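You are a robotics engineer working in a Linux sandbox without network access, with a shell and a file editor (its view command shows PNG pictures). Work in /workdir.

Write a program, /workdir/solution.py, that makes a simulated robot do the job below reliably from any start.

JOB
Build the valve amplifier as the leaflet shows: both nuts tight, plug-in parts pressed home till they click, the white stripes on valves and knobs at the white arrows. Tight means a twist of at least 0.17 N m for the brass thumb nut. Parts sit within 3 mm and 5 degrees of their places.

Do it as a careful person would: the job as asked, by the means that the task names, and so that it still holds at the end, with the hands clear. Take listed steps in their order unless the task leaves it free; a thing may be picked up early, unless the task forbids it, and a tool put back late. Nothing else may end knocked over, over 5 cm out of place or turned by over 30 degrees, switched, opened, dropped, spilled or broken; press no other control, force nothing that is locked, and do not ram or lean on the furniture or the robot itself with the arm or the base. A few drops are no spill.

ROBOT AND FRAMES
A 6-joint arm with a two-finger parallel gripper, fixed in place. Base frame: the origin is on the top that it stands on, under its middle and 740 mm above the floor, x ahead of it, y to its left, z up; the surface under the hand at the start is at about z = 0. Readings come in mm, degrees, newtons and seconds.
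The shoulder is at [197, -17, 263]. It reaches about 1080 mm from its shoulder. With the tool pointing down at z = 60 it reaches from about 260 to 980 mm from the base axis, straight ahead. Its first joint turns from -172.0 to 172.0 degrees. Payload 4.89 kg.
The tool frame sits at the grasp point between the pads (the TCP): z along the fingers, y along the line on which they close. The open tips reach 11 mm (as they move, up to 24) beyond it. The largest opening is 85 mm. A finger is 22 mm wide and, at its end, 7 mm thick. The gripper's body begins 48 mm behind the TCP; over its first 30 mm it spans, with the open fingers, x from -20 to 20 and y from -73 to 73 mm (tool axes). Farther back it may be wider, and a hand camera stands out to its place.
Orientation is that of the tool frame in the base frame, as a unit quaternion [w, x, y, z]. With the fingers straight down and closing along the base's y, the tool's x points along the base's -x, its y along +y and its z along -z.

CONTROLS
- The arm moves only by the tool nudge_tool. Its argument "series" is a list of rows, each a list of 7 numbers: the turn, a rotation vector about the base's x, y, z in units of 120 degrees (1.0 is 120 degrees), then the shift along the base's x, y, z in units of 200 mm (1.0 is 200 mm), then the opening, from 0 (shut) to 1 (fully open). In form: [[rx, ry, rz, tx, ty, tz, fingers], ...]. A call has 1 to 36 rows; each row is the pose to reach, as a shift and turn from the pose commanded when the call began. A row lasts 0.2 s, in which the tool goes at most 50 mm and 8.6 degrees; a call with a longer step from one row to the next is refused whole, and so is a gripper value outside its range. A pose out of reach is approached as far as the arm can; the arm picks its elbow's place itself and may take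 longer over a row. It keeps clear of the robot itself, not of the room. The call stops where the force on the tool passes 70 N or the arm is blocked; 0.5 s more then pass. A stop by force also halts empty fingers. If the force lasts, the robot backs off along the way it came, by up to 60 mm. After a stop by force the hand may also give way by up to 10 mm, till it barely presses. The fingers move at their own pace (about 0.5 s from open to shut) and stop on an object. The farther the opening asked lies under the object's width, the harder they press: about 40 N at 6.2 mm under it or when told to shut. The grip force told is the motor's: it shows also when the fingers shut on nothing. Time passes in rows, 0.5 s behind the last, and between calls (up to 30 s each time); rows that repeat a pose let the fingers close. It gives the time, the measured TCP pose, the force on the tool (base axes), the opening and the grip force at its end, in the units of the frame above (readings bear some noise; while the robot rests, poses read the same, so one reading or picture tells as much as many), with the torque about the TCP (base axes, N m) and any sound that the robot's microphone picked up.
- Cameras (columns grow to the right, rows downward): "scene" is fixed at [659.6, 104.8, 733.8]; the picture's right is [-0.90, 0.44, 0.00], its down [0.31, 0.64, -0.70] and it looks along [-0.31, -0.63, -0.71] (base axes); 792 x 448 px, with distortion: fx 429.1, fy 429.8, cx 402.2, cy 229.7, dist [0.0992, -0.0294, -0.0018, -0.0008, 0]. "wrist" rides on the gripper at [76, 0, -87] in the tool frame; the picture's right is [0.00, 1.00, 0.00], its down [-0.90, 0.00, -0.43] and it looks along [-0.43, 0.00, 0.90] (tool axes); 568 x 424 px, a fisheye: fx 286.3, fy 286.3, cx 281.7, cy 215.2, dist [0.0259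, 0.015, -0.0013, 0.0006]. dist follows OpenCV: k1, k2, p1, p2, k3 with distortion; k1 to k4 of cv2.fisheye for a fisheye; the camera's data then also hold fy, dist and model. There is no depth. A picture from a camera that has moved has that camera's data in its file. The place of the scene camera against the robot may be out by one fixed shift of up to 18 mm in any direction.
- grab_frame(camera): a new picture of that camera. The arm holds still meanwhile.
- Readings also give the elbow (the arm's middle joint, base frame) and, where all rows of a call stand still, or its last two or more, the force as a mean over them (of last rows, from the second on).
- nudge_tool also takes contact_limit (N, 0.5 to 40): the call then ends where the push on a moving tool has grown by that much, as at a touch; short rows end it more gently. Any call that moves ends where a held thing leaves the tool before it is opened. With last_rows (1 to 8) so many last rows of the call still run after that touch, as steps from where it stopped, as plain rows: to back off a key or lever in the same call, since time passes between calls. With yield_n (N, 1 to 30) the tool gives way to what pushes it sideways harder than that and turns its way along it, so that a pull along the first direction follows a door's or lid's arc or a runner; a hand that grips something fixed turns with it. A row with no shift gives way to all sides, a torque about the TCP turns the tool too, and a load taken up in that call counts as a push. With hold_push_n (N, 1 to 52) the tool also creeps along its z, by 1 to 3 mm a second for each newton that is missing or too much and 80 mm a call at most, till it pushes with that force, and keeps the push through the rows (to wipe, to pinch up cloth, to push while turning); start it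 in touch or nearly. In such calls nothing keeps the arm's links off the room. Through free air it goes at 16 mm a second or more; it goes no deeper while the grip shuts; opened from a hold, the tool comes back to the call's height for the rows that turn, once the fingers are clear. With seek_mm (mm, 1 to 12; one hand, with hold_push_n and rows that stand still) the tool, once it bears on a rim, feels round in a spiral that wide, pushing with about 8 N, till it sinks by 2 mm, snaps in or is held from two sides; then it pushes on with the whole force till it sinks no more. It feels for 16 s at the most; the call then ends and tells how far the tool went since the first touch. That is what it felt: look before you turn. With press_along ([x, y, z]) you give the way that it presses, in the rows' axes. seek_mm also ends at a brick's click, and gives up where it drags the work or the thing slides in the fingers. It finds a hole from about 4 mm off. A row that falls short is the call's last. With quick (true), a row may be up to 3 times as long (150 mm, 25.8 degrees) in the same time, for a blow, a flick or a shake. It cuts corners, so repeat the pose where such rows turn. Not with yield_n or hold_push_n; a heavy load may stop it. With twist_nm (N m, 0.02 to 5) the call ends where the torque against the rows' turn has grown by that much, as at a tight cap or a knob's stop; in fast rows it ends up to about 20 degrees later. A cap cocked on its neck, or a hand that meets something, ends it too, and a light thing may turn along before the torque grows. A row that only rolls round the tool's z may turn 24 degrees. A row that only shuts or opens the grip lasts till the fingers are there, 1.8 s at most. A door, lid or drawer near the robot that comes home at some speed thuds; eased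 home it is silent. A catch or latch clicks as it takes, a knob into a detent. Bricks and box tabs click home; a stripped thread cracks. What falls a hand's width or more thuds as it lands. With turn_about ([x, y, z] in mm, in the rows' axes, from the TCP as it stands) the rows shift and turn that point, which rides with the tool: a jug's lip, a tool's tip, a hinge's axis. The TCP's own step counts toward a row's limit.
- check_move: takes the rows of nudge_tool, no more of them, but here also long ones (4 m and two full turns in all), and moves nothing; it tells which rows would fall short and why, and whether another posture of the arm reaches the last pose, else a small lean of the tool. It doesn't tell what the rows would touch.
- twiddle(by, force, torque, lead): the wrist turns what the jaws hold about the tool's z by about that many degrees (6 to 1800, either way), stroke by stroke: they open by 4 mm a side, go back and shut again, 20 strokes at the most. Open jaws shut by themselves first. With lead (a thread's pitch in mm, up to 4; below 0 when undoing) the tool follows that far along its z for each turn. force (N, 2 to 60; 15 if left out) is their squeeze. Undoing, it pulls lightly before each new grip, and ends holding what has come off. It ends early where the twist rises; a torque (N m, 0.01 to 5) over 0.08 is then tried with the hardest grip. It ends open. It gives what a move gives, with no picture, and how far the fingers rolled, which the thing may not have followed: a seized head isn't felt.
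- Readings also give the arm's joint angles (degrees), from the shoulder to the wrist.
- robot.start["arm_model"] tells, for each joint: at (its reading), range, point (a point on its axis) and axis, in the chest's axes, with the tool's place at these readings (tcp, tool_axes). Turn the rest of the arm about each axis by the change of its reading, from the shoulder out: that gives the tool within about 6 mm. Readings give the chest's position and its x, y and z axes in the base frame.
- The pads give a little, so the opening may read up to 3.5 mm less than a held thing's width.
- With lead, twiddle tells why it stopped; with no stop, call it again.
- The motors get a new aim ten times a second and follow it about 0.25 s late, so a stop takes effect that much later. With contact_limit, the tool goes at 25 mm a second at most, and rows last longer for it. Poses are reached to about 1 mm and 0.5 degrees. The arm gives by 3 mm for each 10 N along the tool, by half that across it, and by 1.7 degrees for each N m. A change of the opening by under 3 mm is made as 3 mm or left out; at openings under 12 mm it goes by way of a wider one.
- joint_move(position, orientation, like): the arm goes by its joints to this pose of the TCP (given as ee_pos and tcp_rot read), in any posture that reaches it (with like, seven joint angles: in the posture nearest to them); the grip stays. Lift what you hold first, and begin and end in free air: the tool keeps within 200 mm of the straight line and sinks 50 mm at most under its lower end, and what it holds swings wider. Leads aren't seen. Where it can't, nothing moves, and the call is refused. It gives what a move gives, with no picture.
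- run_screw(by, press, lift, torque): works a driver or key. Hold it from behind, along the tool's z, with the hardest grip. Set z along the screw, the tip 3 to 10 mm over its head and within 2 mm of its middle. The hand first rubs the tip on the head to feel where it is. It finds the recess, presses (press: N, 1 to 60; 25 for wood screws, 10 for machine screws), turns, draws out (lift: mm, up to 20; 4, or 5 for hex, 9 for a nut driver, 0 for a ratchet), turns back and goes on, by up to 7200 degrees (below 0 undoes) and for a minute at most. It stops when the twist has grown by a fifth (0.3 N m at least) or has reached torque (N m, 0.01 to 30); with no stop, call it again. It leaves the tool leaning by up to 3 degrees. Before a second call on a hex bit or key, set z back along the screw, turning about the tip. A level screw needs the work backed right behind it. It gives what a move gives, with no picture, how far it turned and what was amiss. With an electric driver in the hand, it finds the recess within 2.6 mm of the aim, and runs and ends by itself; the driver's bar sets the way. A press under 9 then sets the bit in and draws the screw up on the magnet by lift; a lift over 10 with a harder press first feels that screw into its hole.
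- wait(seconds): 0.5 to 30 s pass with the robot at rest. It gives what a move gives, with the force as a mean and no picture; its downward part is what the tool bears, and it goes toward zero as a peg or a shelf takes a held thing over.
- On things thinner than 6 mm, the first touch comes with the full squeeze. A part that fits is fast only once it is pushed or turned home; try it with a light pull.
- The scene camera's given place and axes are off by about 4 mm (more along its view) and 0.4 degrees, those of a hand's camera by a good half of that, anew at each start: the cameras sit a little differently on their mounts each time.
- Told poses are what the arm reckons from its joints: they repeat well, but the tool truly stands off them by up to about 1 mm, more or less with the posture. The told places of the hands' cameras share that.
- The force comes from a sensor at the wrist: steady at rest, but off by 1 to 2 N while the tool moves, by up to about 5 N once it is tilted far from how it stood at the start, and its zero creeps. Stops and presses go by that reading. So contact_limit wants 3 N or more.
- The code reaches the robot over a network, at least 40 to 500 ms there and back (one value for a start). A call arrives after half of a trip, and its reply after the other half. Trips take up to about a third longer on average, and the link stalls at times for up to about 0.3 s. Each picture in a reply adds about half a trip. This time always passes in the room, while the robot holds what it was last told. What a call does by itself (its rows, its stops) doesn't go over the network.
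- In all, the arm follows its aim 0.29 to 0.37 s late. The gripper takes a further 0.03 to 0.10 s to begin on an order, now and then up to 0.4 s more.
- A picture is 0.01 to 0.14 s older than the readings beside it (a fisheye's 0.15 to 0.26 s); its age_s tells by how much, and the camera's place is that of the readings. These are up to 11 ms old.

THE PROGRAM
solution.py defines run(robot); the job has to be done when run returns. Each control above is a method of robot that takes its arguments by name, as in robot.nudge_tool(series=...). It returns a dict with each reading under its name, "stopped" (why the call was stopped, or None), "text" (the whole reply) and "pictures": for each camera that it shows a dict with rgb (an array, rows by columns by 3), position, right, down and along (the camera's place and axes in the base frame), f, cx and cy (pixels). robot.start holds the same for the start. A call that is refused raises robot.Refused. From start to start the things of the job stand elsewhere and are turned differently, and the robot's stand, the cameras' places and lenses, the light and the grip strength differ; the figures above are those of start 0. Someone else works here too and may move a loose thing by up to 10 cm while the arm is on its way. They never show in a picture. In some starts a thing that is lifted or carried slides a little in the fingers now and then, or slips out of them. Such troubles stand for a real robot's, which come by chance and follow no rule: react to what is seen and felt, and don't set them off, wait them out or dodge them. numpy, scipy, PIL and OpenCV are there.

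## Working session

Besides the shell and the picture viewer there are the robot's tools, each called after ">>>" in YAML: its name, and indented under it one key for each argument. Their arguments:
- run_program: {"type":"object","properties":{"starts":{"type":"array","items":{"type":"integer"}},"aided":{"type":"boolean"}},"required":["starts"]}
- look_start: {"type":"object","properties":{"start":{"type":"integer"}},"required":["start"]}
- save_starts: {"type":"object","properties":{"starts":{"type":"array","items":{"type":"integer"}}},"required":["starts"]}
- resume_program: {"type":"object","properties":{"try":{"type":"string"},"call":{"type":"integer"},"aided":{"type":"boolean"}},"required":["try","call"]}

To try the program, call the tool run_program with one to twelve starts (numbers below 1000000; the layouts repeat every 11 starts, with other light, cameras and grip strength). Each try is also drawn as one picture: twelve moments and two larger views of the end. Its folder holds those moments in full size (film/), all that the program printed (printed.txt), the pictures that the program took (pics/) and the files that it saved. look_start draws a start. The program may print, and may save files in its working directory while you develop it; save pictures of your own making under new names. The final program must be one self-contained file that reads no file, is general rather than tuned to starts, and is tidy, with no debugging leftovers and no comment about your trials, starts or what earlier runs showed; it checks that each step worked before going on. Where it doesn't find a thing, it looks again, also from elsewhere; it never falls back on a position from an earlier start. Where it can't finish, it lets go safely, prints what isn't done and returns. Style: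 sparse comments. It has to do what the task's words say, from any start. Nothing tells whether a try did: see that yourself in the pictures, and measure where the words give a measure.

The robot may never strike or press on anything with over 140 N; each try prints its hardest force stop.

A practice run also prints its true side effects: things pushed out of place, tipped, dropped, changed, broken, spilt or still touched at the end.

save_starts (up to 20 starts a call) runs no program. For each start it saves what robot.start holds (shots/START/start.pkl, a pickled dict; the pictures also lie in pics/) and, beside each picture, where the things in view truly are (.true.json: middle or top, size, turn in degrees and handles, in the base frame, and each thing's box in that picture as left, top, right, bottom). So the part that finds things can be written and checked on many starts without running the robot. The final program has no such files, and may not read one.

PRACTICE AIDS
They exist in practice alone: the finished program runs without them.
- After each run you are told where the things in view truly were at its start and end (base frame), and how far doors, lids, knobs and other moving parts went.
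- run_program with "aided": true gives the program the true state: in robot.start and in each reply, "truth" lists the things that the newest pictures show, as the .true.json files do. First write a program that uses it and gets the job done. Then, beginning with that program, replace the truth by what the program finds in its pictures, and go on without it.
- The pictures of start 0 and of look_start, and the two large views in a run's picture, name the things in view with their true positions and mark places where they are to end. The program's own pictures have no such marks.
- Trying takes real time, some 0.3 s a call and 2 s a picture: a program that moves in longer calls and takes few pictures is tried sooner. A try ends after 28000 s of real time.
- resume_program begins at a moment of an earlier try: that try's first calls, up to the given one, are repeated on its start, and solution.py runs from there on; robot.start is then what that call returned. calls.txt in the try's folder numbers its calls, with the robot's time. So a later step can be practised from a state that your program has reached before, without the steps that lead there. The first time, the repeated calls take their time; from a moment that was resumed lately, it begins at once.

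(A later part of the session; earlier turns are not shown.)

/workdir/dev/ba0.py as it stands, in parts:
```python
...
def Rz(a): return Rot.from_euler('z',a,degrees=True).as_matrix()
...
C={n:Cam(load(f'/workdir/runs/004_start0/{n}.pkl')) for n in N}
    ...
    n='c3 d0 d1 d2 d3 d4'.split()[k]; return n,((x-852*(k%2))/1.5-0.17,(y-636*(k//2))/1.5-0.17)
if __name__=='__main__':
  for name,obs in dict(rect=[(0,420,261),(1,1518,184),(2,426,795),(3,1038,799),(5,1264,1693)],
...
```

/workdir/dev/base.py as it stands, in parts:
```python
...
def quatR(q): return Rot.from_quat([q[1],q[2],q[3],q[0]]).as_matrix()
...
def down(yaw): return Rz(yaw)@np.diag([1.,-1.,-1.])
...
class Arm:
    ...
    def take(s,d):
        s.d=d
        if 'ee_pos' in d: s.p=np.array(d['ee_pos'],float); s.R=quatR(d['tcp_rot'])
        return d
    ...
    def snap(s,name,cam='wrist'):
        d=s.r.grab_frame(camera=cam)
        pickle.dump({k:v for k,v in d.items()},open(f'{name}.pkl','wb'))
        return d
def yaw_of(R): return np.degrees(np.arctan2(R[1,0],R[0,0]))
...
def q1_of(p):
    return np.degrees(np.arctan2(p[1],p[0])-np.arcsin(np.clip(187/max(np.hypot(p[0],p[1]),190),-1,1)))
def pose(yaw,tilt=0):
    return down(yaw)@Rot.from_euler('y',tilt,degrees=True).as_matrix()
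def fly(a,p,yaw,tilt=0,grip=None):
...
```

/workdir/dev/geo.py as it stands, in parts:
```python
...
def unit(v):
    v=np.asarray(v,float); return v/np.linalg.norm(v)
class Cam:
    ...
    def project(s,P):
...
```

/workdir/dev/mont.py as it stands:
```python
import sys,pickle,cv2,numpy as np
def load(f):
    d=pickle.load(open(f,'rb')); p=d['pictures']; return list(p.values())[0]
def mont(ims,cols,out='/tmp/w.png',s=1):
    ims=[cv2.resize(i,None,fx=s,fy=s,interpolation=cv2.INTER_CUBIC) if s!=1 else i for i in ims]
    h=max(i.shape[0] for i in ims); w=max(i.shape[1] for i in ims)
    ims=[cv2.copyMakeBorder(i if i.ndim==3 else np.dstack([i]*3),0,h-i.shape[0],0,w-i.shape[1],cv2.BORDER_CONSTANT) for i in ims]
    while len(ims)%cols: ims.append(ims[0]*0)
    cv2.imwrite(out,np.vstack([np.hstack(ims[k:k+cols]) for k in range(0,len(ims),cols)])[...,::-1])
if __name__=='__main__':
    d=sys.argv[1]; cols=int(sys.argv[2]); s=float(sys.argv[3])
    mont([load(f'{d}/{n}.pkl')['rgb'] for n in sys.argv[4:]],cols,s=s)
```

```bash
cd /workdir; cat > dev/ba1.py <<'E'
from ba0 import *
import copy
F={'rect':[0,0,72,19.5,10.5],'pwR':[72,-10,72,19.5,10.5],'pwL':[-72,-10,72,19.5,10.5],'drR':[40,-62,66,16,6.5],'drL':[-40,-62,66,16,6.5],'capR':[43,58,70,15,13],'capL':[-43,58,70,15,13]}
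names=list(F)
x0=np.r_[np.zeros(6),np.array([F[n] for n in names]).ravel()]
x0[6::5]+=0.8; x0[7::5]+=0.8
ang=np.linspace(0,2*np.pi,48,endpoint=False); U=np.c_[np.cos(ang),np.sin(ang),0*ang]
def cam(n,x):
    c=copy.copy(C[n]); c.pos=c.pos+c.R@x[:3]; c.R=c.R@Rot.from_rotvec(x[3:6]/100).as_matrix(); return c
def pts(x,i,j):
    f=x[6+5*i:11+5*i]; return (f[:3]+U*f[3+j])@R.T+o
G={n:cv2.GaussianBlur(C[n].rgb.astype(np.float32).min(2),(0,0),0.6) for n in N}
x=x0.copy()
for it,w in enumerate((5,3,2,1.5,1.5)):
    obs=[]
    for n in N:
        c=cam(n,x)
        for i,nm in enumerate(names):
            for j in (0,1):
                P=pts(x,i,j); uv=c.project(P); t=np.roll(uv,-1,0)-np.roll(uv,1,0); nr=np.c_[t[:,1],-t[:,0]]; nr/=np.linalg.norm(nr,axis=1,keepdims=True)
                nr*=np.sign(((uv-uv.mean(0))*nr).sum(1))[:,None]
                s=np.arange(-w-1,w+1.01,0.25); q=uv[:,None]+s[None,:,None]*nr[:,None]
                v=map_coordinates(G[n],[q[...,1],q[...,0]],order=3,mode='nearest'); g=(v[:,4:]-v[:,:-4])*(1 if j else -1); s=s[2:-2]
                k=g[:,1:-1].argmax(1)+1; r=np.arange(len(k)); a,b,cc=g[r,k-1],g[r,k],g[r,k+1]
                off=s[k]+0.25*0.5*(a-cc)/np.minimum(a-2*b+cc,-1e-6)
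                ok=(b>15)&(b>=a)&(b>=cc)&(uv[:,1]>5)&(uv[:,1]<380)&(uv[:,0]>10)&(uv[:,0]<555)&((uv[:,1]<250)|(abs(uv[:,0]-282)<85))
                if ok.sum()>20: obs.append((n,i,j,ok,(uv+off[:,None]*nr)[ok],nr[ok]))
    def res(x):
        cs={n:cam(n,x) for n in N}
        return np.concatenate([((cs[n].project(pts(x,i,j)[ok])-uv)*nr).sum(1) for n,i,j,ok,uv,nr in obs]+[x[:6]*0.1])
    s=least_squares(res,x,loss='cauchy',f_scale=0.3); x=s.x
    print(it,len(s.fun),np.median(abs(s.fun)),x[:6])
for i,nm in enumerate(names): print(nm,x[6+5*i:11+5*i])
k=0
for n in N:
    r=[];J=[]
    c=cam(n,x)
    for m,i,j,ok,uv,nr in obs:
        if m==n:
            P=pts(x,i,j)[ok]; r.append(((c.project(P)-uv)*nr).sum(1)); J.append(np.stack([((c.project(P+e)-c.project(P))*nr).sum(1) for e in np.eye(3)],1))
    r=np.concatenate(r);J=np.concatenate(J); g=abs(r)<1
    print(n,len(r),np.linalg.lstsq(J[g],-r[g],rcond=None)[0])
np.save('/workdir/dev/cal0.npy',x[:6])
E
cd dev; python3 ba1.py
```

```text
0 7556 0.30295044064321036 [ 1.61  1.84  1.2   0.23 -0.03 -0.05]
1 7523 0.26670612049491804 [ 1.56  1.86  1.43  0.25 -0.01 -0.04]
2 7474 0.2620585667252115 [ 1.57  1.85  1.43  0.25 -0.02 -0.04]
3 7398 0.25694559492318975 [ 1.57  1.85  1.44  0.25 -0.02 -0.04]
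4 7377 0.25694561641221453 [ 1.58  1.85  1.42  0.25 -0.02 -0.04]
rect [-0.62  2.63 72.89 18.7  10.5 ]
pwR [71.41 -7.   73.33 18.62 10.38]
pwL [-72.57  -7.57  73.3   18.65  10.44]
drR [ 39.65 -59.23  66.94  16.16   6.82]
drL [-40.39 -59.5   67.27  16.16   6.92]
capR [42.23 60.91 69.14 15.9  12.95]
capL [-43.77  60.52  70.79  15.94  13.72]
c0 654 [-0.08  0.05 -0.01]
c1 672 [ 0.03 -0.09  0.03]
c2 637 [-0.03  0.11  0.07]
c3 672 [ 0.11 -0.1   0.27]
c4 637 [-0.03  0.12  0.23]
c5 668 [0.02 0.08 0.01]
c6 648 [-0.17 -0.13 -0.01]
d0 611 [0.09 0.1  0.11]
d1 594 [ 0.02 -0.14 -0.09]
d2 597 [-0.04 -0.04 -0.21]
d3 364 [-0.09  0.03 -0.16]
d4 347 [-0.18  0.35 -0.16]
d5 270 [ 0.16 -0.12 -0.06]
```

```bash
cd /workdir/dev; cat > kin.py <<'E'
SH=np.array([60.,0,262.9]); Z=np.array([0,0,1.])
LIM=np.array([[-170,170],[-95,112],[2,164],[-66,273],[-170,170],[-175,175]],float)
def ik(p,R,flip=1):
    p=np.asarray(p,float); t=R[...,2]; x=R[...,0]; w3=p-242*t; d=w3-SH
    q1=np.arctan2(d[...,1],d[...,0])-np.arcsin(np.clip(134/np.hypot(d[...,0],d[...,1]),-1,1))
    e=np.stack([np.cos(q1),np.sin(q1),0*q1],-1); l=np.cross(Z,e); dot=lambda a,b:(a*b).sum(-1)
    q5=flip*np.arccos(np.clip(dot(t,l),-1,1)); phi=np.arctan2(-dot(t,e)*flip,-t[...,2]*flip)
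    d5=np.cos(phi)[...,None]*e-np.sin(phi)[...,None]*Z
    w2=w3-100*d5; w1=w2-127*l; a,b=dot(w1-SH,e),w1[...,2]-SH[2]
    c=(a*a+b*b-425**2-392**2)/(2*425*392); q3=np.arccos(np.clip(c,-1,1))
    q2=np.arctan2(a,b)-np.arctan2(392*np.sin(q3),425+392*np.cos(q3))
    q4=(q2+q3-phi+np.radians(76))%(2*np.pi)-np.radians(76); q6=np.arctan2(dot(x,np.cross(d5,t)),-dot(x,d5))
    el=SH+425*(np.sin(q2)[...,None]*e+np.cos(q2)[...,None]*Z)
    return np.degrees(np.stack([q1,q2,q3,q4,q5,q6],-1)),dict(l=l,el=el,w1=w1,w2=w2,w3=w3,d5=d5)
E
cat > t4.py <<'E'
def chk(a,poses):
    rows=[[float(x) for x in (*(Rot.from_matrix(R@a.R.T).as_rotvec(degrees=True)/120),*((np.array(q)-a.p)/200),g)] for q,R,g in poses]
    return a.r.check_move(series=rows)['text']
def run(robot):
    a=Arm(robot); rng=np.random.default_rng(0); out=[]
    print(ik(a.p,a.R)[0],a.d['joint angles'])
    for flip,n in ((1,700),(-1,500)):
        p0=np.array([450,-400,280.]); R0=down(q1_of(p0)+(180 if flip>0 else 0))
        if flip>0: fly(a,p0,yaw_of(R0))
        else:
            for p0 in ([450,-400,150.],[380,-300,170]):
                q=ik(p0,R0,-1)[0]; print(q)
                qq=Rot.from_matrix(R0).as_quat()
                try:
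                    d=a.take(robot.joint_move(position=list(p0),orientation=[qq[3],*qq[:3]],like=[q[0],q[1],0,*q[2:]])); print(d['text']); break
                except robot.Refused as e: print(e)
            a.snap('flip','scene')
        k=0
        while k<n:
            az=np.radians(rng.uniform(-125,70) if rng.random()<.5 else rng.uniform(-125,-60)); e=np.array([np.cos(az),np.sin(az),0])
            p=np.array([60,0,0])+e*rng.uniform(120,300)+[0,0,rng.choice([15,30,70,130,200])]
            td=rng.uniform(0,2*np.pi); tl=rng.choice([0,0,15,30,45,60])
            T=Rot.from_rotvec(np.radians(tl)*np.array([np.cos(td),np.sin(td),0]))
            R=T.as_matrix()@down(rng.uniform(0,360))
            A=np.array([60,0,0])+e*500+[0,0,p[2]+rng.choice([0,60,150])]
            mid=Rot.from_matrix(R@a.R.T).as_rotvec()/2; Rm=Rot.from_rotvec(mid).as_matrix()@a.R
            am=(az+np.arctan2(a.p[1],a.p[0]-60))/2; M=np.array([60+520*np.cos(am),520*np.sin(am),(A[2]+a.p[2])/2])
            q=np.array([ik(x,r,flip)[0] for x,r in ((a.p,a.R),(M,Rm),(A,R),((A+p)/2,R))])
            if (q<LIM[:,0]+3).any() or (q>LIM[:,1]-3).any() or abs(np.diff(q[:,5])).max()>120: continue
            g=float(rng.choice([0.5,1]))
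            try: t=chk(a,[(M,Rm,g),(A,R,g),(p,R,g)])
            except robot.Refused as e: t=str(e)
            out.append((flip,A,p,R,g,t)); k+=1
    pickle.dump(out,open('oracle.pkl','wb'))
E
cat geo.py base.py kin.py t4.py > ../solution.py
```

```text
(no output)
```

>>> run_program:
  starts: [0]
  aided: true

```text
start 0: the program ran to its end; ended at 274 s after 1203 calls; force stops 0; side effects: none; picture: runs/007_start0/film.png
truly, at the start (base frame, mm): amplifier chassis middle [371.0, -625.0, 52.0], turned -177.0 degrees; ring transformer middle [190.0, -965.0, 14.0], turned -25.0 degrees; clamp plate middle [140.0, -522.0, 6.0], turned -172.0 degrees; ring transformer middle [89.0, -858.0, 14.0], turned -10.0 degrees; clamp plate middle [112.0, -644.0, 6.0], turned -136.0 degrees; red damper ring middle [493.0, -166.0, 6.0], turned -84.0 degrees; red damper ring middle [221.0, -481.0, 6.0], turned 99.0 degrees; brass thumb nut middle [429.0, -784.0, 7.0], turned -50.0 degrees; brass thumb nut middle [238.0, -785.0, 7.0], turned -158.0 degrees; power valve middle [297.0, -472.0, 46.0], turned 20.0 degrees; driver valve middle [255.0, -374.0, 29.0], turned 103.0 degrees; blue capacitor middle [367.0, -868.0, 23.0], turned -78.0 degrees; black knob middle [351.0, -237.0, 9.0], turned 80.0 degrees; power valve middle [209.0, -422.0, 46.0], turned -73.0 degrees; driver valve middle [255.0, -265.0, 42.0], turned 90.0 degrees; blue capacitor middle [219.0, -876.0, 23.0], turned -107.0 degrees
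truly, at the end (base frame, mm): amplifier chassis middle [371.0, -625.0, 52.0], turned -177.0 degrees; clamp plate middle [140.0, -522.0, 6.0], turned -172.0 degrees; ring transformer middle [89.0, -858.0, 14.0], turned -10.0 degrees; clamp plate middle [112.0, -644.0, 6.0], turned -136.0 degrees; red damper ring middle [493.0, -166.0, 6.0], turned -84.0 degrees; red damper ring middle [221.0, -481.0, 6.0], turned 99.0 degrees; brass thumb nut middle [429.0, -784.0, 7.0], turned -50.0 degrees; power valve middle [297.0, -472.0, 46.0], turned 20.0 degrees; driver valve middle [255.0, -374.0, 29.0], turned 103.0 degrees; blue capacitor middle [367.0, -868.0, 23.0], turned -78.0 degrees; black knob middle [351.0, -237.0, 9.0], turned 80.0 degrees; power valve middle [209.0, -422.0, 46.0], turned -73.0 degrees; driver valve middle [255.0, -265.0, 42.0], turned 90.0 degrees; black knob middle [360.0, -144.0, 9.0], turned 20.0 degrees; rectifier valve middle [187.0, -195.0, 58.0], turned 90.0 degrees; fuse carrier middle [51.0, -439.0, 14.0], turned 123.0 degrees
[-96.89788377   7.71356235  98.22631361 105.93987596  90.
 -96.66870096] [-96.9, 7.7, 0.0, 98.3, 106.0, 90.0, -96.8]
[-59.60350466  43.64376685  73.43578775 -62.9204454  -90.
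   0.1248306 ]
clock: 162.0
ee_pos: [450.4, -399.8, 149.9]
tcp_rot: [0.0, 0.866, -0.499, 0.001]
contact_force: [0.1, -0.4, -0.6]
ft_torque: [0.07, 0.03, -0.01]
opening: 85.0
gripper_force: 0.0
joint angles: [-59.6, 43.5, 0.0, 73.6, -62.7, -89.9, 0.2]
elbow: [213.8, -248.9, 571.0]
chest position: [-0.0, -0.1, 262.9]
chest axes: [[1.0, 0.0, 0.0], [0.0, 1.0, 0.0], [0.0, 0.0, 1.0]]
```

```bash
cd /workdir/dev; cat > orc.py <<'E'
import re,pickle,collections
exec(open('geo.py').read()+open('base.py').read()+open('kin.py').read())
np.set_printoptions(suppress=True,linewidth=200,precision=1)
O=pickle.load(open('../runs/007_start0/oracle.pkl','rb'))
B=[];OK=[]
for flip,A,p,R,g,t in O:
    m=re.search(r'\(row (\d): (.*?); short by ([\d.]+) mm and ([\d.]+) deg',t)
    if not m: OK.append((flip,A,p,R,g)); continue
    if m[1]=='3' and float(m[4])<1: B.append((flip,m[2],p+unit(A-p)*float(m[3]),R,g,A))
if __name__=='__main__':
    print(collections.Counter((o[0],re.sub(r'[-\d.]+','#',o[5])) for o in O))
    print(collections.Counter((b[0],b[1]) for b in B))
    import matplotlib
E
python3 orc.py 2>&1 | cut -c1-6000
```

```text
Counter({(1, "would fall short: row # (row #: the arm would meet the robot's body; short by # mm and # degrees; no clear posture reaches the last pose from here)"): 167, (1, 'every row is in reach'): 164, (-1, "would fall short: row # (row #: the arm would meet the robot's body; short by # mm and # degrees; no clear posture reaches the last pose from here)"): 160, (1, "would fall short: row # (row #: the arm would meet the robot's body; short by # mm and # degrees; no clear posture reaches the last pose from here; it does with the tool turned by [#, #, #] degrees about the base axes)"): 156, (1, "would fall short: row #, # (row #: the arm would meet the robot's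 body; short by # mm and # degrees; no clear posture reaches the last pose from here)"): 147, (-1, "would fall short: row # (row #: the arm would meet the robot's body; short by # mm and # degrees; no clear posture reaches the last pose from here; it does with the tool turned by [#, #, #] degrees about the base axes)"): 107, (-1, "would fall short: row #, # (row #: the arm would meet the robot's body; short by # mm and # degrees; no clear posture reaches the last pose from here)"): 106, (-1, 'every row is in reach'): 78, (1, "would fall short: row #, # (row #: the arm would meet the robot's body; short by # mm and # degrees; no clear posture reaches the last pose from here; it does with the tool turned by [#, #, #] degrees about the base axes)"): 34, (1, "would fall short: row # (row #: the arm would meet the robot's body; short by # mm and # degrees; another posture of the arm reaches the last pose)"): 26, (-1, 'would fall short: row #, #, # (row #: joint # at its end (# is at the shoulder); short by # mm and # degrees; another posture of the arm reaches the last pose)'): 16, (-1, "would fall short: row #, # (row #: the arm would meet the robot's body; short by # mm and # degrees; no clear posture reaches the last pose from here; it does with the tool turned by [#, #, #] degrees about the base axes)"): 15, (-1, 'would fall short: row #, #, # (row #: joint # at its end (# is at the shoulder); short by # mm and # degrees; no clear posture reaches the last pose from here; it does with the tool turned by [#, #, #] degrees about the base axes)'): 7, (1, "would fall short: row #, # (row #: the arm would meet the robot's body; short by # mm and # degrees; another posture of the arm reaches the last pose)"): 6, (-1, "would fall short: row # (row #: the arm would meet the robot's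 body; short by # mm and # degrees; another posture of the arm reaches the last pose)"): 3, (-1, 'would fall short: row #, #, # (row #: joint # at its end (# is at the shoulder); short by # mm and # degrees; no clear posture reaches the last pose from here)'): 3, (-1, 'would fall short: row # (row #: joint # at its end (# is at the shoulder); short by # mm and # degrees; no clear posture reaches the last pose from here)'): 2, (-1, 'would fall short: row # (row #: joint # at its end (# is at the shoulder); short by # mm and # degrees; no clear posture reaches the last pose from here; it does with the tool turned by [#, #, #] degrees about the base axes)'): 2, (-1, "would fall short: row # (row #: the arm can't take that pose from this posture; short by # mm and # degrees; no clear posture reaches the last pose from here)"): 1})
Counter({(1, "the arm would meet the robot's body"): 349, (-1, "the arm would meet the robot's body"): 270, (-1, 'joint 6 at its end (1 is at the shoulder)'): 4, (-1, "the arm can't take that pose from this posture"): 1})
Traceback (most recent call last):
  File "/workdir/dev/orc.py", line 13, in <module>
    import matplotlib
ModuleNotFoundError: No module named 'matplotlib'
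```

```bash
cd /workdir/dev; cat > orc2.py <<'E'
from orc import *
B=[b for b in B if 'body' in b[1]]
def seg(P,a,b):
    d=b-a; t=np.clip(((P-a)*d).sum(-1)/(d*d).sum(-1),0,1); return np.linalg.norm(P-a-t[...,None]*d,axis=-1)
def box(P,lo,hi): return np.linalg.norm(np.maximum(np.maximum(lo-P,P-hi),0),axis=-1)
def parts(p,R,g,flip):
    q,k=ik(p,R,flip); L=lambda a,b,n:np.stack([a+(b-a)*t for t in np.linspace(0,1,n)])
    T=lambda *v:np.stack([p+(R@np.array(x,float)) for x in v])
    y=R[...,1]*g[:,None]
    M=dict(fore=L(k['el'],k['w1'],14),w1=L(k['w1'],k['w2'],4),w2=L(k['w2']-50*k['d5'],k['w3']+50*k['d5'],4),w3=T((0,0,-290),(0,0,-242),(0,0,-200),(0,0,-160)),body=T((0,0,-130),(0,0,-100)),
      cam=T((76,0,-95)),link=np.stack([T((0,0,-60))[0]+s*(R[...,1]*25+y*35) for s in (-1,1)]),tip=np.stack([T((0,0,z))[0]+s*(R[...,1]*5+y*42) for s in (-1,1) for z in (5,-20)]))
    up=L(SH+138*k['l'],k['el']+138*k['l'],14)
    out={}
    for n,P in M.items():
        out[n,'plate']=box(P,np.array([-130,-220,70]),np.array([135,130,100])).min(0)
        out[n,'post']=seg(P,np.array([*POST,100.]),np.array([*POST,1000.])).min(0)
        if n!='fore':
            out[n,'base']=seg(P,np.array([60,0,0.]),np.array([60,0,280.])).min(0)
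            out[n,'sh']=seg(P,SH+0*k['l'],SH+160*k['l']).min(0)
            out[n,'up']=seg(P,SH+138*k['l'],k['el']+138*k['l']).min(0)
    out['up','post']=seg(up,np.array([*POST,100.]),np.array([*POST,1000.])).min(0)
    out['cam','fore']=seg(M['cam'],k['el'],k['w1']).min(0)
    return out,q
POST=(-95,-180)
bp=np.array([b[2] for b in B]); bR=np.array([b[3] for b in B]); bg=np.array([b[4] for b in B]); bf=np.array([b[0] for b in B]); bA=np.array([b[5] for b in B])
fr=[(b[0],b[2]+(b[5]-b[2])*t,b[3],b[4]) for b in B for t in (0.0,0.05,0.2,0.5)]+[(o[0],o[2]+(o[1]-o[2])*t,o[3],o[4]) for o in OK for t in (0,.1,.3,.6)]
fp=np.array([b[1] for b in fr]); fR=np.array([b[2] for b in fr]); fg=np.array([b[3] for b in fr]); ff=np.array([b[0] for b in fr])
if __name__=='__main__':
    Db,q=parts(bp,bR,bg,bf); Df,_=parts(fp,fR,fg,ff)
    K=list(Db); th={k:np.percentile(Df[k],0.15) for k in K}
    for k in K: print(k,round(th[k]),np.sort(Db[k])[[0,2,5,10,20,40,80]])
    ex=np.array([Db[k]-th[k] for k in K]); print(np.percentile(ex.min(0),[10,30,50,70,90,97]))
E
python3 orc2.py
```

```text
('fore', 'plate') 64 [ 57.   62.1  71.8  74.9 104.6 129.7 167.8]
('fore', 'post') 70 [69.7 70.1 70.3 71.5 72.6 74.  80.8]
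('w1', 'plate') 61 [ 50.7  59.2  71.1  73.8 104.6 129.7 167.2]
('w1', 'post') 98 [ 92.9  96.  100.2 104.3 109.2 114.2 122.7]
('w1', 'base') 141 [140.2 140.4 140.6 140.7 141.4 142.7 145.4]
('w1', 'sh') 147 [146.  146.5 146.7 147.  147.7 149.1 151.1]
('w1', 'up') 135 [134.5 135.  135.3 135.5 136.2 137.5 139.4]
('w2', 'plate') 16 [  5.7  38.5  48.9  60.5  88.5 118.3 155.2]
('w2', 'post') 122 [ 56.4 165.9 196.4 200.6 207.1 212.5 219.7]
('w2', 'base') 152 [143.6 151.9 152.8 155.7 158.2 160.5 164.5]
('w2', 'sh') 84 [ 81.2  83.6  84.5  85.4  87.2  94.4 100.5]
('w2', 'up') 66 [64.8 65.4 65.9 68.1 72.6 83.5 87.7]
('w3', 'plate') 50 [ 41.3  47.2  50.6  76.2  90.6  99.6 115.2]
('w3', 'post') 122 [ 56.1 148.4 182.8 192.1 197.9 211.8 227.2]
('w3', 'base') 158 [137.1 153.5 159.6 164.7 172.  181.5 195.1]
('w3', 'sh') 109 [ 96.4 106.3 109.6 115.1 126.  131.4 147.3]
('w3', 'up') 104 [ 96.5 102.9 103.7 104.3 105.1 106.9 129. ]
('body', 'plate') 42 [32.3 37.5 41.3 48.1 52.2 65.9 79.9]
('body', 'post') 158 [139.  161.7 168.  194.3 206.2 219.2 231.9]
('body', 'base') 179 [160.  174.3 180.7 184.4 189.6 194.9 216.3]
('body', 'sh') 132 [122.5 128.3 130.8 137.7 144.6 152.5 171.6]
('body', 'up') 137 [128.1 130.2 136.5 139.  144.7 155.5 174.1]
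('cam', 'plate') 23 [13.8 20.7 25.  27.3 36.3 54.9 80.3]
('cam', 'post') 146 [113.9 143.5 148.5 153.3 161.2 181.7 208.2]
('cam', 'base') 121 [105.6 112.7 121.6 145.6 166.1 184.3 205.1]
('cam', 'sh') 100 [ 89.   95.4  99.9 107.5 129.5 152.7 182.7]
('cam', 'up') 108 [103.8 104.6 108.2 119.4 138.4 163.8 195.4]
('link', 'plate') 16 [12.1 14.7 15.6 17.9 23.2 29.5 38.8]
('link', 'post') 110 [ 96.1 106.9 118.2 148.4 167.2 180.6 198.7]
('link', 'base') 129 [118.4 125.  130.2 135.  153.1 165.5 190.1]
('link', 'sh') 103 [ 97.2 100.3 103.4 105.6 110.2 127.7 178.1]
('link', 'up') 106 [103.4 105.6 106.3 107.7 116.1 136.6 183.5]
('tip', 'plate') 9 [ 4.6  5.2  9.7 10.4 17.7 25.4 31.8]
('tip', 'post') 83 [ 78.3  79.3  95.6 125.7 152.5 183.8 204.5]
('tip', 'base') 125 [121.4 126.7 139.6 143.5 153.6 168.4 190.9]
('tip', 'sh') 115 [ 99.9 110.6 119.5 125.  135.2 159.2 204.1]
('tip', 'up') 123 [114.2 119.5 123.1 126.6 141.3 161.7 212.6]
('up', 'post') 97 [ 60.  155.2 168.5 188.8 196.6 209.9 222.8]
('cam', 'fore') 62 [ 61.   74.1  84.7  91.3  97.2 119.3 159.5]
[-1.1  1.4  4.1  9.6 19.4 26.8]
```

```bash
cd /workdir/dev; cat > orc3.py <<'E'
from orc2 import *
from scipy.optimize import least_squares
def prep(p,R,g,flip): return p,R,g,ik(p,R,flip)[1]
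def clear(x,D,detail=False):
    p,R,g,k=D; L=lambda a,b,n:np.stack([a+(b-a)*t for t in np.linspace(0,1,n)])
    T=lambda *v:np.stack([p+(R@np.array(x,float)) for x in v]); y=R[...,1]*g[:,None]
    M=dict(fore=(L(k['el'],k['w1'],14),x[0]),w1=(L(k['w1']-x[1]*k['l'],k['w2'],5),x[2]),w2=(L(k['w2']-x[3]*k['d5'],k['w3'],4),x[4]),
      w3=(T((0,0,-242-x[5]),(0,0,-242),(0,0,-200),(0,0,-165)),x[6]),body=(T((0,0,-130),(0,0,-100)),x[7]),
      cam=(T((x[8],x[9],x[10]),(x[8],-x[9],x[10])),x[11]),link=(np.stack([T((0,0,-55))[0]+s*(R[...,1]*25+y*35) for s in (-1,1)]),x[12]),tip=(np.stack([T((0,0,z))[0]+s*(R[...,1]*5+y*42) for s in (-1,1) for z in (5,-20)]),x[13]))
    out={}
    for n,(P,r) in M.items():
        out[n,'plate']=box(P,np.array([-130,x[14],70]),np.array([x[15],130,x[16]])).min(0)-r
        out[n,'post']=seg(P,np.array([x[17],x[18],100.]),np.array([x[17],x[18],1000.])).min(0)-r-x[19]
        if n!='fore':
            out[n,'base']=seg(P,np.array([60,0,0.]),np.array([60,0,280.])).min(0)-r-x[20]
            out[n,'sh']=seg(P,SH+0*k['l'],SH+x[21]*k['l']).min(0)-r-x[22]
            out[n,'up']=seg(P,SH+138*k['l'],k['el']+138*k['l']).min(0)-r-x[23]
    if detail: return out
    return np.min(list(out.values()),0)
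x0=np.array([42,20,45,40,45,40,45,42,76,15,-95,22,15,10,-220,135,100,-95,-180,30,75,160,70,58.])
Db=prep(bp,bR,bg,bf); Df=prep(fp,fR,fg,ff)
f=lambda x:np.r_[clear(x,Db),np.minimum(clear(x,Df),0)*0.5,(x-x0)*0.3]
x=least_squares(f,x0,loss='soft_l1',f_scale=2,diff_step=1e-3).x
print(x); c=clear(x,Db); print(np.percentile(c,[1,5,10,30,50,70,90,95,99]))
d=clear(x,Db,True); K=list(d); w=np.array([d[k] for k in K]).argmin(0)
for i,k in enumerate(K):
    if (w==i).sum(): print(k,(w==i).sum(),np.percentile(c[w==i],[10,50,90]))
E
python3 orc3.py
```

```text
[  47.7    9.5   64.7   22.    47.8   27.3   44.    36.6   86.     0.  -101.    17.1   27.1   15.  -212.7  150.7  106.6  -95.3 -164.6   38.6   77.6  149.2   80.8   67.9]
[-10.   -6.   -3.8  -1.3   0.6   3.9  10.8  15.1  21.4]
('fore', 'post') 158 [-3.9  2.7 12.5]
('w1', 'plate') 14 [-5.6  0.6 16. ]
('w1', 'post') 28 [-3.   3.7 12.5]
('w1', 'base') 58 [-1.8 -0.2  6.9]
('w1', 'sh') 1 [0.9 0.9 0.9]
('w2', 'plate') 1 [-0.1 -0.1 -0.1]
('w2', 'sh') 73 [-2.4  0.3  3.5]
('w2', 'up') 33 [-2.  -0.1  2.5]
('w3', 'plate') 3 [-6.5 -3.  -2.5]
('w3', 'post') 1 [-12.5 -12.5 -12.5]
('w3', 'sh') 24 [-2.1  1.3 12.8]
('w3', 'up') 39 [-2.3 -0.1  6.4]
('body', 'plate') 10 [-2.2  0.2  2. ]
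('cam', 'plate') 8 [-1.6  1.9  2.1]
('cam', 'sh') 9 [-5.8  0.3  1.5]
('link', 'plate') 90 [-5.6  1.9 11.3]
('link', 'sh') 24 [-5.3 -0.7 18.6]
('tip', 'plate') 45 [-4.1  1.2 14.4]
```

```bash
cd /workdir/dev; cat > ba2.py <<'E'
from ba0 import *
x=np.load('cal0.npy')
for c in C.values(): c.pos=c.pos+c.R@x[:3]; c.R=c.R@Rot.from_rotvec(x[3:6]/100).as_matrix()
o=o+R@[-0.5,2.65,0]; R=Rz(-177+0.21)
def patch(n,ctr,ex,ey,w,h,s=8):
    u,v=np.meshgrid(np.arange(-w,w,1/s),np.arange(h,-h,-1/s))
    P=(np.array(ctr,float)+u[...,None]*ex+v[...,None]*ey)@R.T+o
    m=C[n].project(P).astype(np.float32); im=cv2.remap(C[n].rgb,m,None,cv2.INTER_CUBIC)
    im=(255*(im/255.)**0.65).astype(np.uint8)
    for k in range(-(w//5)*5,w,5): cv2.line(im,(int((k+w)*s),0),(int((k+w)*s),14 if k else 2*h*s),(0,255,0),1)
    for k in range(-(h//5)*5,h,5): cv2.line(im,(0,int((h-k)*s)),(14 if k else 2*w*s,int((h-k)*s)),(0,255,0),1)
    return im
def side(n,ctr,w,h,s=8):
    d=(C[n].pos-o)@R-ctr; d[2]=0; d=unit(d); return patch(n,ctr,np.cross([0,0,1],d),np.array([0,0,1.]),w,h,s)
if __name__=='__main__':
    X,Y=np.eye(3)[:2]
    mont([side('d1',[105,50,80],16,28),side('d1',[-105,50,80],16,28),side('d3',[-105,50,80],16,28),side('d4',[0,64,70],16,28),side('d4',[-115,-60,70],16,28),side('d2',[-115,-60,70],16,28),
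     patch('d0',[105,50,103],X,Y,16,28),patch('d2',[-105,50,103],X,Y,16,28),patch('d1',[0,64,75],X,Y,16,28),patch('d3',[-115,-60,73],X,Y,16,28),patch('d5',[115,-60,73],X,Y,16,28),patch('d1',[0,0,73],X,Y,16,28),
     patch('d1',[43,58,70],X,Y,16,28),patch('d0',[43,58,70],X,Y,16,28),side('d4',[43,58,70],16,28),patch('d3',[-115,-80,60],X,Y,16,28),patch('d4',[-115,-80,60],X,Y,16,28),patch('d3',[-40,-62,67],X,Y,16,28)],6)
E
python3 ba2.py
```

```text
(no output)
```

View /tmp/w.png

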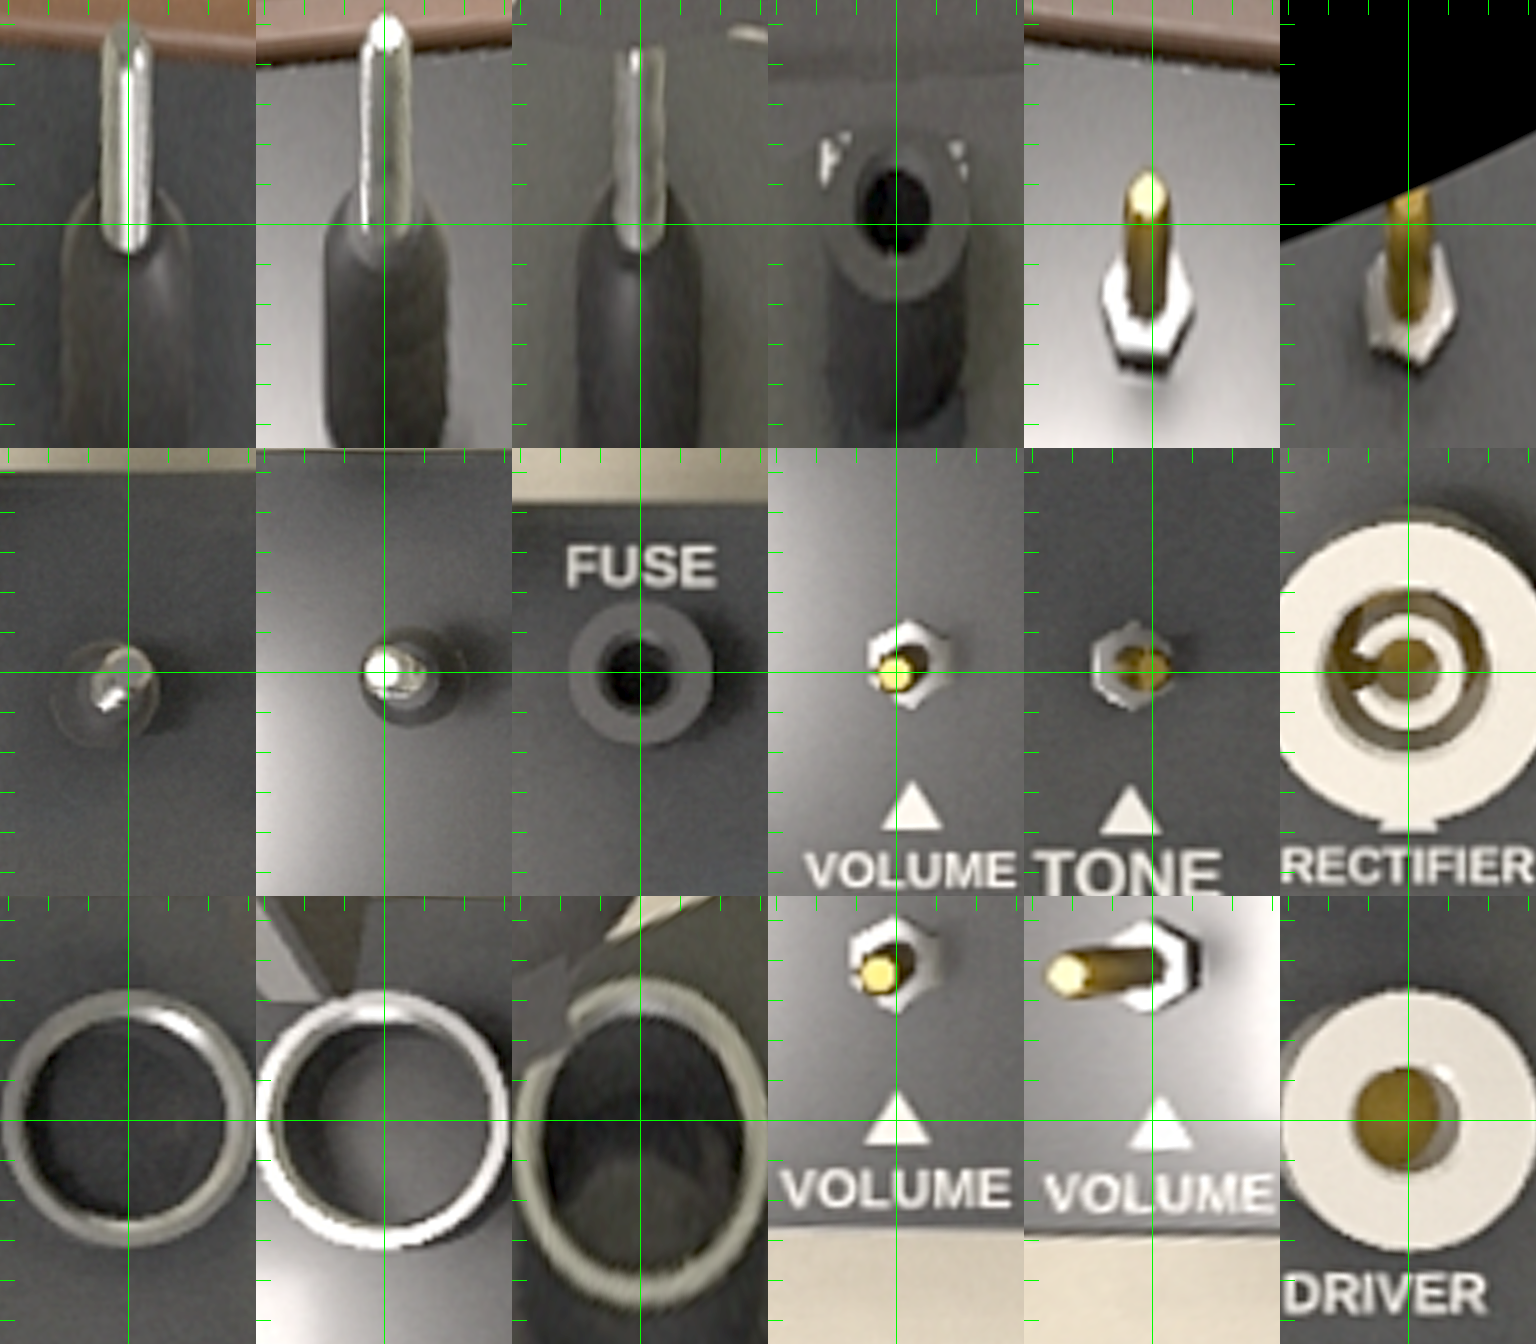

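```bash
cd /workdir/dev; cat > exp.py <<'E'
np.set_printoptions(suppress=True,linewidth=200,precision=2)
class Arm:
    def __init__(s,robot):
        s.r=robot; s.take(robot.start); s.p,s.R=s.mp,s.mR; s.grip=s.d['opening']/85 if s.d['gripper_force']<5 else 0.0
        s.grip=min(1.0,s.grip)
    def take(s,d):
        s.d=d; s.mp=np.array(d['ee_pos'],float); s.mR=quatR(d['tcp_rot']); return d
    def say(s,tag):
        d=s.d; extra={k:v for k,v in d.items() if k not in ('text','clock','ee_pos','tcp_rot','contact_force','ft_torque','opening','gripper_force','joint angles','elbow',"joints allow a turn about the tool's z of",'chest position','chest axes','truth','pictures','arm_model') and v is not None}
        print(f"{tag}: t={d['clock']} p={s.mp} err={s.mp-s.p} rerr={Rot.from_matrix(s.mR@s.R.T).as_rotvec(degrees=True)} F={d['contact_force']} T={d['ft_torque']} o={d['opening']} g={d['gripper_force']} {extra}")
    def rows(s,P,**kw):
        rows=[[float(x) for x in (*(Rot.from_matrix(R@s.R.T).as_rotvec(degrees=True)/120),*((q-s.p)/200),s.grip)] for q,R in P]
        d=s.take(s.r.nudge_tool(series=rows,**kw)); s.p,s.R=P[-1]; return d
    def sync(s): s.p,s.R=s.mp,s.mR
    def go(s,p=None,R=None,grip=None,step=45,hold=1,**kw):
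        p=s.p if p is None else np.array(p,float); R=s.R if R is None else R
        if grip is not None: s.grip=grip/85
        rv=Rot.from_matrix(R@s.R.T).as_rotvec(); dp=p-s.p
        n=int(max(1,np.ceil(np.linalg.norm(dp)/step),np.ceil(np.degrees(np.linalg.norm(rv))/8.3)))
        return s.rows([(s.p+dp*k/n,Rot.from_rotvec(rv*k/n).as_matrix()@s.R) for k in list(range(1,n+1))+[n]*hold],**kw)
    def fix(s,p=None,R=None):
        p=s.p if p is None else np.array(p,float); R=s.R if R is None else R
        s.sync(); return s.go(p,R)
    def fly(s,p,yaw,tilt=0,grip=None):
        if grip is not None: s.grip=grip/85
        y0=np.degrees(np.arctan2(s.R[0,1],-s.R[1,1])); t0=np.degrees(np.arcsin(np.clip(s.R[2,0],-1,1)))
        y0=q1_of(s.p)+(y0-q1_of(s.p))%360; y1=q1_of(p)+(yaw-q1_of(p))%360
        p=np.array(p,float); n=int(max(1,np.ceil(np.linalg.norm(p-s.p)/45),np.ceil(np.hypot(y1-y0,tilt-t0)/8.0)))
        P=[(s.p+(p-s.p)*k/n,pose(y0+(y1-y0)*k/n,t0+(tilt-t0)*k/n)) for k in range(1,n+1)]; P.append(P[-1])
        while P:
            m=len(P) if len(P)<=21 else 18
            s.rows(P[:m]); P=P[m:]
            if s.d['stopped'] or np.linalg.norm(s.mp-s.p)>3: s.say('SHORT'); s.sync(); return
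    def snap(s,name,cam='wrist'):
        d=s.r.grab_frame(camera=cam); d=dict(d,ee=(s.mp,s.mR),opening=s.d['opening'])
        pickle.dump(d,open(f'{name}.pkl','wb')); return d
    def truth(s,name,near):
        t=[x for x in s.d['truth'] if name in x['name']]
        if t: t=min(t,key=lambda x:np.linalg.norm(np.array(x['centre'][:2])-near[:2])); print('   truth',t['name'],t['centre'],t['yaw'],t['tilt'])
        return t
def q1_of(p): return np.degrees(np.arctan2(p[1],p[0]-60)-np.arcsin(134/np.hypot(p[0]-60,p[1])))
CH=np.array([371,-625,0.])+Rz(-177)@[-0.5,2.65,0]; CY=-176.8
def ch(x,y,z): return CH+Rz(CY)@[x,y,z]
def pick(a,name,xy,yaw,z,w,tag,grip=0,tilt=0):
    a.fly([*a.p[:2],200],np.degrees(np.arctan2(a.R[0,1],-a.R[1,1]))); a.fly([*xy,200],yaw,tilt,w)
    a.d=dict(a.d,truth=a.snap(tag+'_a')['truth']); t=a.truth(name,np.array(xy))
    if t and np.linalg.norm(np.array(t['centre'][:2])-xy)<110: xy=t['centre'][:2]
    a.fly([*xy,z+45],yaw,tilt); a.fix(); a.snap(tag+'_b'); a.go([*xy,z],step=20); a.say(tag+' down'); a.go(grip=grip,hold=4); a.say(tag+' shut')
    a.go([*xy,200],step=30); a.say(tag+' up'); a.snap(tag+'_c')
E
cat > t5.py <<'E'
def run(robot):
    a=Arm(robot)
    a.fly([450,-330,100],120); a.say('fly')
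    for k in range(3): a.take(robot.wait(seconds=0.5)); a.say('wait')
    a.fix(); a.say('fix'); a.take(robot.wait(seconds=0.5)); a.say('wait')
    for w in (85,70,55,40,25,12,0):
        a.fix([450,-330,32],down(120)); a.go(grip=w,hold=3); a.snap(f'f{w}')
        a.go([450,-330,0],step=2,hold=0,contact_limit=4); a.say(f'touch {w}'); a.take(robot.wait(seconds=0.5)); a.say('wait'); a.sync()
        a.go(a.p+[0,0,10]); a.say('up')
    for k,(xy,s) in enumerate((((89,-858),1),((190,-965),-1))):
        if k: break
        pick(a,'transformer',xy,90,26,85,f'tr{k}')
        a.fly(ch(105*s,50,200),CY+90); a.fly(ch(105*s,50,135),CY+90); a.fix(); a.say('over'); a.snap(f'tr{k}_d')
        a.go(ch(105*s,50,58+26-4),step=4,hold=0,contact_limit=6); a.say('in'); a.sync()
        a.go(grip=70,hold=2); a.go(ch(105*s,50,160)); a.d=dict(a.d,truth=a.snap(f'tr{k}_e')['truth']); a.truth('transformer',a.p)
        pick(a,'plate',(140,-522),90,25,50,f'pl{k}')
        a.fly(ch(105*s,50,200),CY+90); a.fly(ch(105*s,50,135),CY+90); a.fix(); a.say('over'); a.snap(f'pl{k}_d')
        a.go(ch(105*s,50,86+25-4),step=2,hold=0,contact_limit=5); a.say('in'); a.sync()
        a.go(hold=5,hold_push_n=8,seek_mm=4); a.say('seek'); a.sync()
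        a.go(grip=40,hold=2); a.go(ch(105*s,50,160)); a.d=dict(a.d,truth=a.snap(f'pl{k}_e')['truth']); a.truth('plate',a.p)
        pick(a,'nut',(238,-785),180,26,50,f'nut{k}')
        a.fly(ch(105*s,50,200),CY+90); a.fly(ch(105*s,50,137),CY+90); a.fix(); a.say('over'); a.snap(f'nut{k}_d')
        a.go(ch(105*s,50,110),step=2,hold=0,contact_limit=5); a.say('in'); a.sync(); a.snap(f'nut{k}_f')
        for j in range(3):
            a.take(robot.twiddle(by=1080,lead=1.0,torque=0.22,force=15)); a.say('twiddle'); a.sync()
            a.d=dict(a.d,truth=a.snap(f'nut{k}_g{j}')['truth']); a.truth('nut',a.p)
            break
E
cat geo.py base.py kin.py exp.py t5.py > ../solution.py
```

```text
(no output)
```

>>> run_program:
  starts: [0]
  aided: true

```text
start 0: the program ran to its end; ended at 230 s after 106 calls; force stops 0; side effects: none; picture: runs/008_start0/film.png
truly, at the start (base frame, mm): amplifier chassis middle [371.0, -625.0, 52.0], turned -177.0 degrees; ring transformer middle [190.0, -965.0, 14.0], turned -25.0 degrees; clamp plate middle [140.0, -522.0, 6.0], turned -172.0 degrees; ring transformer middle [89.0, -858.0, 14.0], turned -10.0 degrees; clamp plate middle [112.0, -644.0, 6.0], turned -136.0 degrees; red damper ring middle [493.0, -166.0, 6.0], turned -84.0 degrees; red damper ring middle [221.0, -481.0, 6.0], turned 99.0 degrees; brass thumb nut middle [429.0, -784.0, 7.0], turned -50.0 degrees; brass thumb nut middle [238.0, -785.0, 7.0], turned -158.0 degrees; power valve middle [297.0, -472.0, 46.0], turned 20.0 degrees; driver valve middle [255.0, -374.0, 29.0], turned 103.0 degrees; blue capacitor middle [367.0, -868.0, 23.0], turned -78.0 degrees; black knob middle [351.0, -237.0, 9.0], turned 80.0 degrees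; power valve middle [209.0, -422.0, 46.0], turned -73.0 degrees; driver valve middle [255.0, -265.0, 42.0], turned 90.0 degrees; blue capacitor middle [219.0, -876.0, 23.0], turned -107.0 degrees
truly, at the end (base frame, mm): amplifier chassis middle [372.0, -625.0, 52.0], turned -177.0 degrees; ring transformer middle [190.0, -965.0, 14.0], turned -25.0 degrees; clamp plate middle [271.0, -683.0, 92.0], turned 3.0 degrees; ring transformer middle [270.0, -683.0, 72.0], turned 176.0 degrees; clamp plate middle [112.0, -644.0, 6.0], turned -136.0 degrees; red damper ring middle [493.0, -166.0, 6.0], turned -84.0 degrees; red damper ring middle [221.0, -481.0, 6.0], turned 99.0 degrees; brass thumb nut middle [429.0, -784.0, 7.0], turned -50.0 degrees; brass thumb nut middle [270.0, -684.0, 106.0], turned -67.0 degrees; power valve middle [297.0, -472.0, 46.0], turned 20.0 degrees; driver valve middle [255.0, -374.0, 29.0], turned 103.0 degrees; blue capacitor middle [367.0, -868.0, 23.0], turned -78.0 degrees; black knob middle [351.0, -237.0, 9.0], turned 80.0 degrees; power valve middle [209.0, -422.0, 46.0], turned -73.0 degrees; driver valve middle [255.0, -265.0, 42.0], turned 90.0 degrees; blue capacitor middle [219.0, -876.0, 23.0], turned -107.0 degrees
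.8  0.4 ] rerr=[ 0.07  0.57 -1.58] F=[-0.2, 0.0, -0.9] T=[0.0, -0.05, -0.01] o=20.3 g=40.0 {}
in: t=131.6 p=[ 271.7 -683.   129.3] err=[ 2.11  0.4  22.3 ] rerr=[-0.02  0.65 -1.58] F=[0.1, -0.4, 0.2] T=[0.02, -0.02, -0.01] o=20.3 g=39.8 {'stopped': "stopped in row 6: the force on the tool changed by as much as was asked; the commanded pose now lies on the row's line, as far along as the tool got", 'stopped in row 6': "the force on the tool changed by as much as was asked; the commanded pose now lies on the row's line, as far along as the tool got"}
seek: t=135.3 p=[ 270.  -683.8  112.2] err=[ -1.7  -0.8 -17.1] rerr=[ 0.01 -0.49  0.16] F=[-0.1, 0.1, 0.5] T=[-0.03, 0.0, -0.01] o=20.3 g=40.0 {'stopped': 'stopped in row 6: it sank and bears again, or is held from two sides; the commanded pose is now the measured one', 'mean force': [-1.13, 0.03, 3.77], 'the tool went since the first touch': [-1.7, -0.7, -16.9], 'stopped in row 6': 'it sank and bears again, or is held from two sides; the commanded pose is now the measured one'}
   truth clamp plate [270.0, -683.0, 92.0] 3.0 0
   truth brass thumb nut [238.0, -785.0, 7.0] -158.0 0
nut0 down: t=149.0 p=[ 237.8 -786.5   27.3] err=[-0.2 -1.5  1.3] rerr=[ 0.34  0.   -0.11] F=[0.3, -3.3, 2.6] T=[0.31, 0.06, 0.04] o=50.3 g=0.1 {}
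nut0 shut: t=151.2 p=[ 237.8 -785.2   26.1] err=[-0.2 -0.2  0.1] rerr=[ 0.34  0.11 -0.11] F=[0.0, -0.3, -0.6] T=[0.03, 0.0, -0.01] o=25.0 g=39.5 {'mean force': [0.11, -0.43, -0.03]}
nut0 up: t=153.4 p=[ 237.7 -785.7  199.7] err=[-0.3 -0.7 -0.3] rerr=[ 0.34  0.11 -0.  ] F=[-0.4, 0.0, -0.7] T=[0.01, -0.04, -0.02] o=25.0 g=40.4 {}
over: t=160.1 p=[ 271.9 -683.2  137.1] err=[2.31 0.2  0.1 ] rerr=[-0.26  0.56 -1.58] F=[0.2, 0.1, -0.8] T=[-0.03, 0.03, 0.0] o=25.0 g=40.0 {}
in: t=162.7 p=[ 270.3 -684.2  126.9] err=[ 0.71 -0.8  16.9 ] rerr=[-0.26  0.56 -1.58] F=[-4.2, -1.6, -2.0] T=[-0.08, -0.04, -0.03] o=25.0 g=40.0 {'stopped': "stopped in row 7: the force on the tool changed by as much as was asked; the commanded pose now lies on the row's line, as far along as the tool got", 'stopped in row 7': "the force on the tool changed by as much as was asked; the commanded pose now lies on the row's line, as far along as the tool got"}
twiddle: t=229.4 p=[ 269.9 -683.9  124. ] err=[-0.4  0.3 -2.9] rerr=[  -1.51   -0.28 -179.18] F=[0.1, 0.0, -0.4] T=[0.0, 0.01, 0.0] o=37.4 g=0.1 {'mean force': [0.07, 0.04, -0.34], 'fingers rolled': 1080.0, 'strokes': 7}
   truth brass thumb nut [270.0, -684.0, 106.0] -67.0 0
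```

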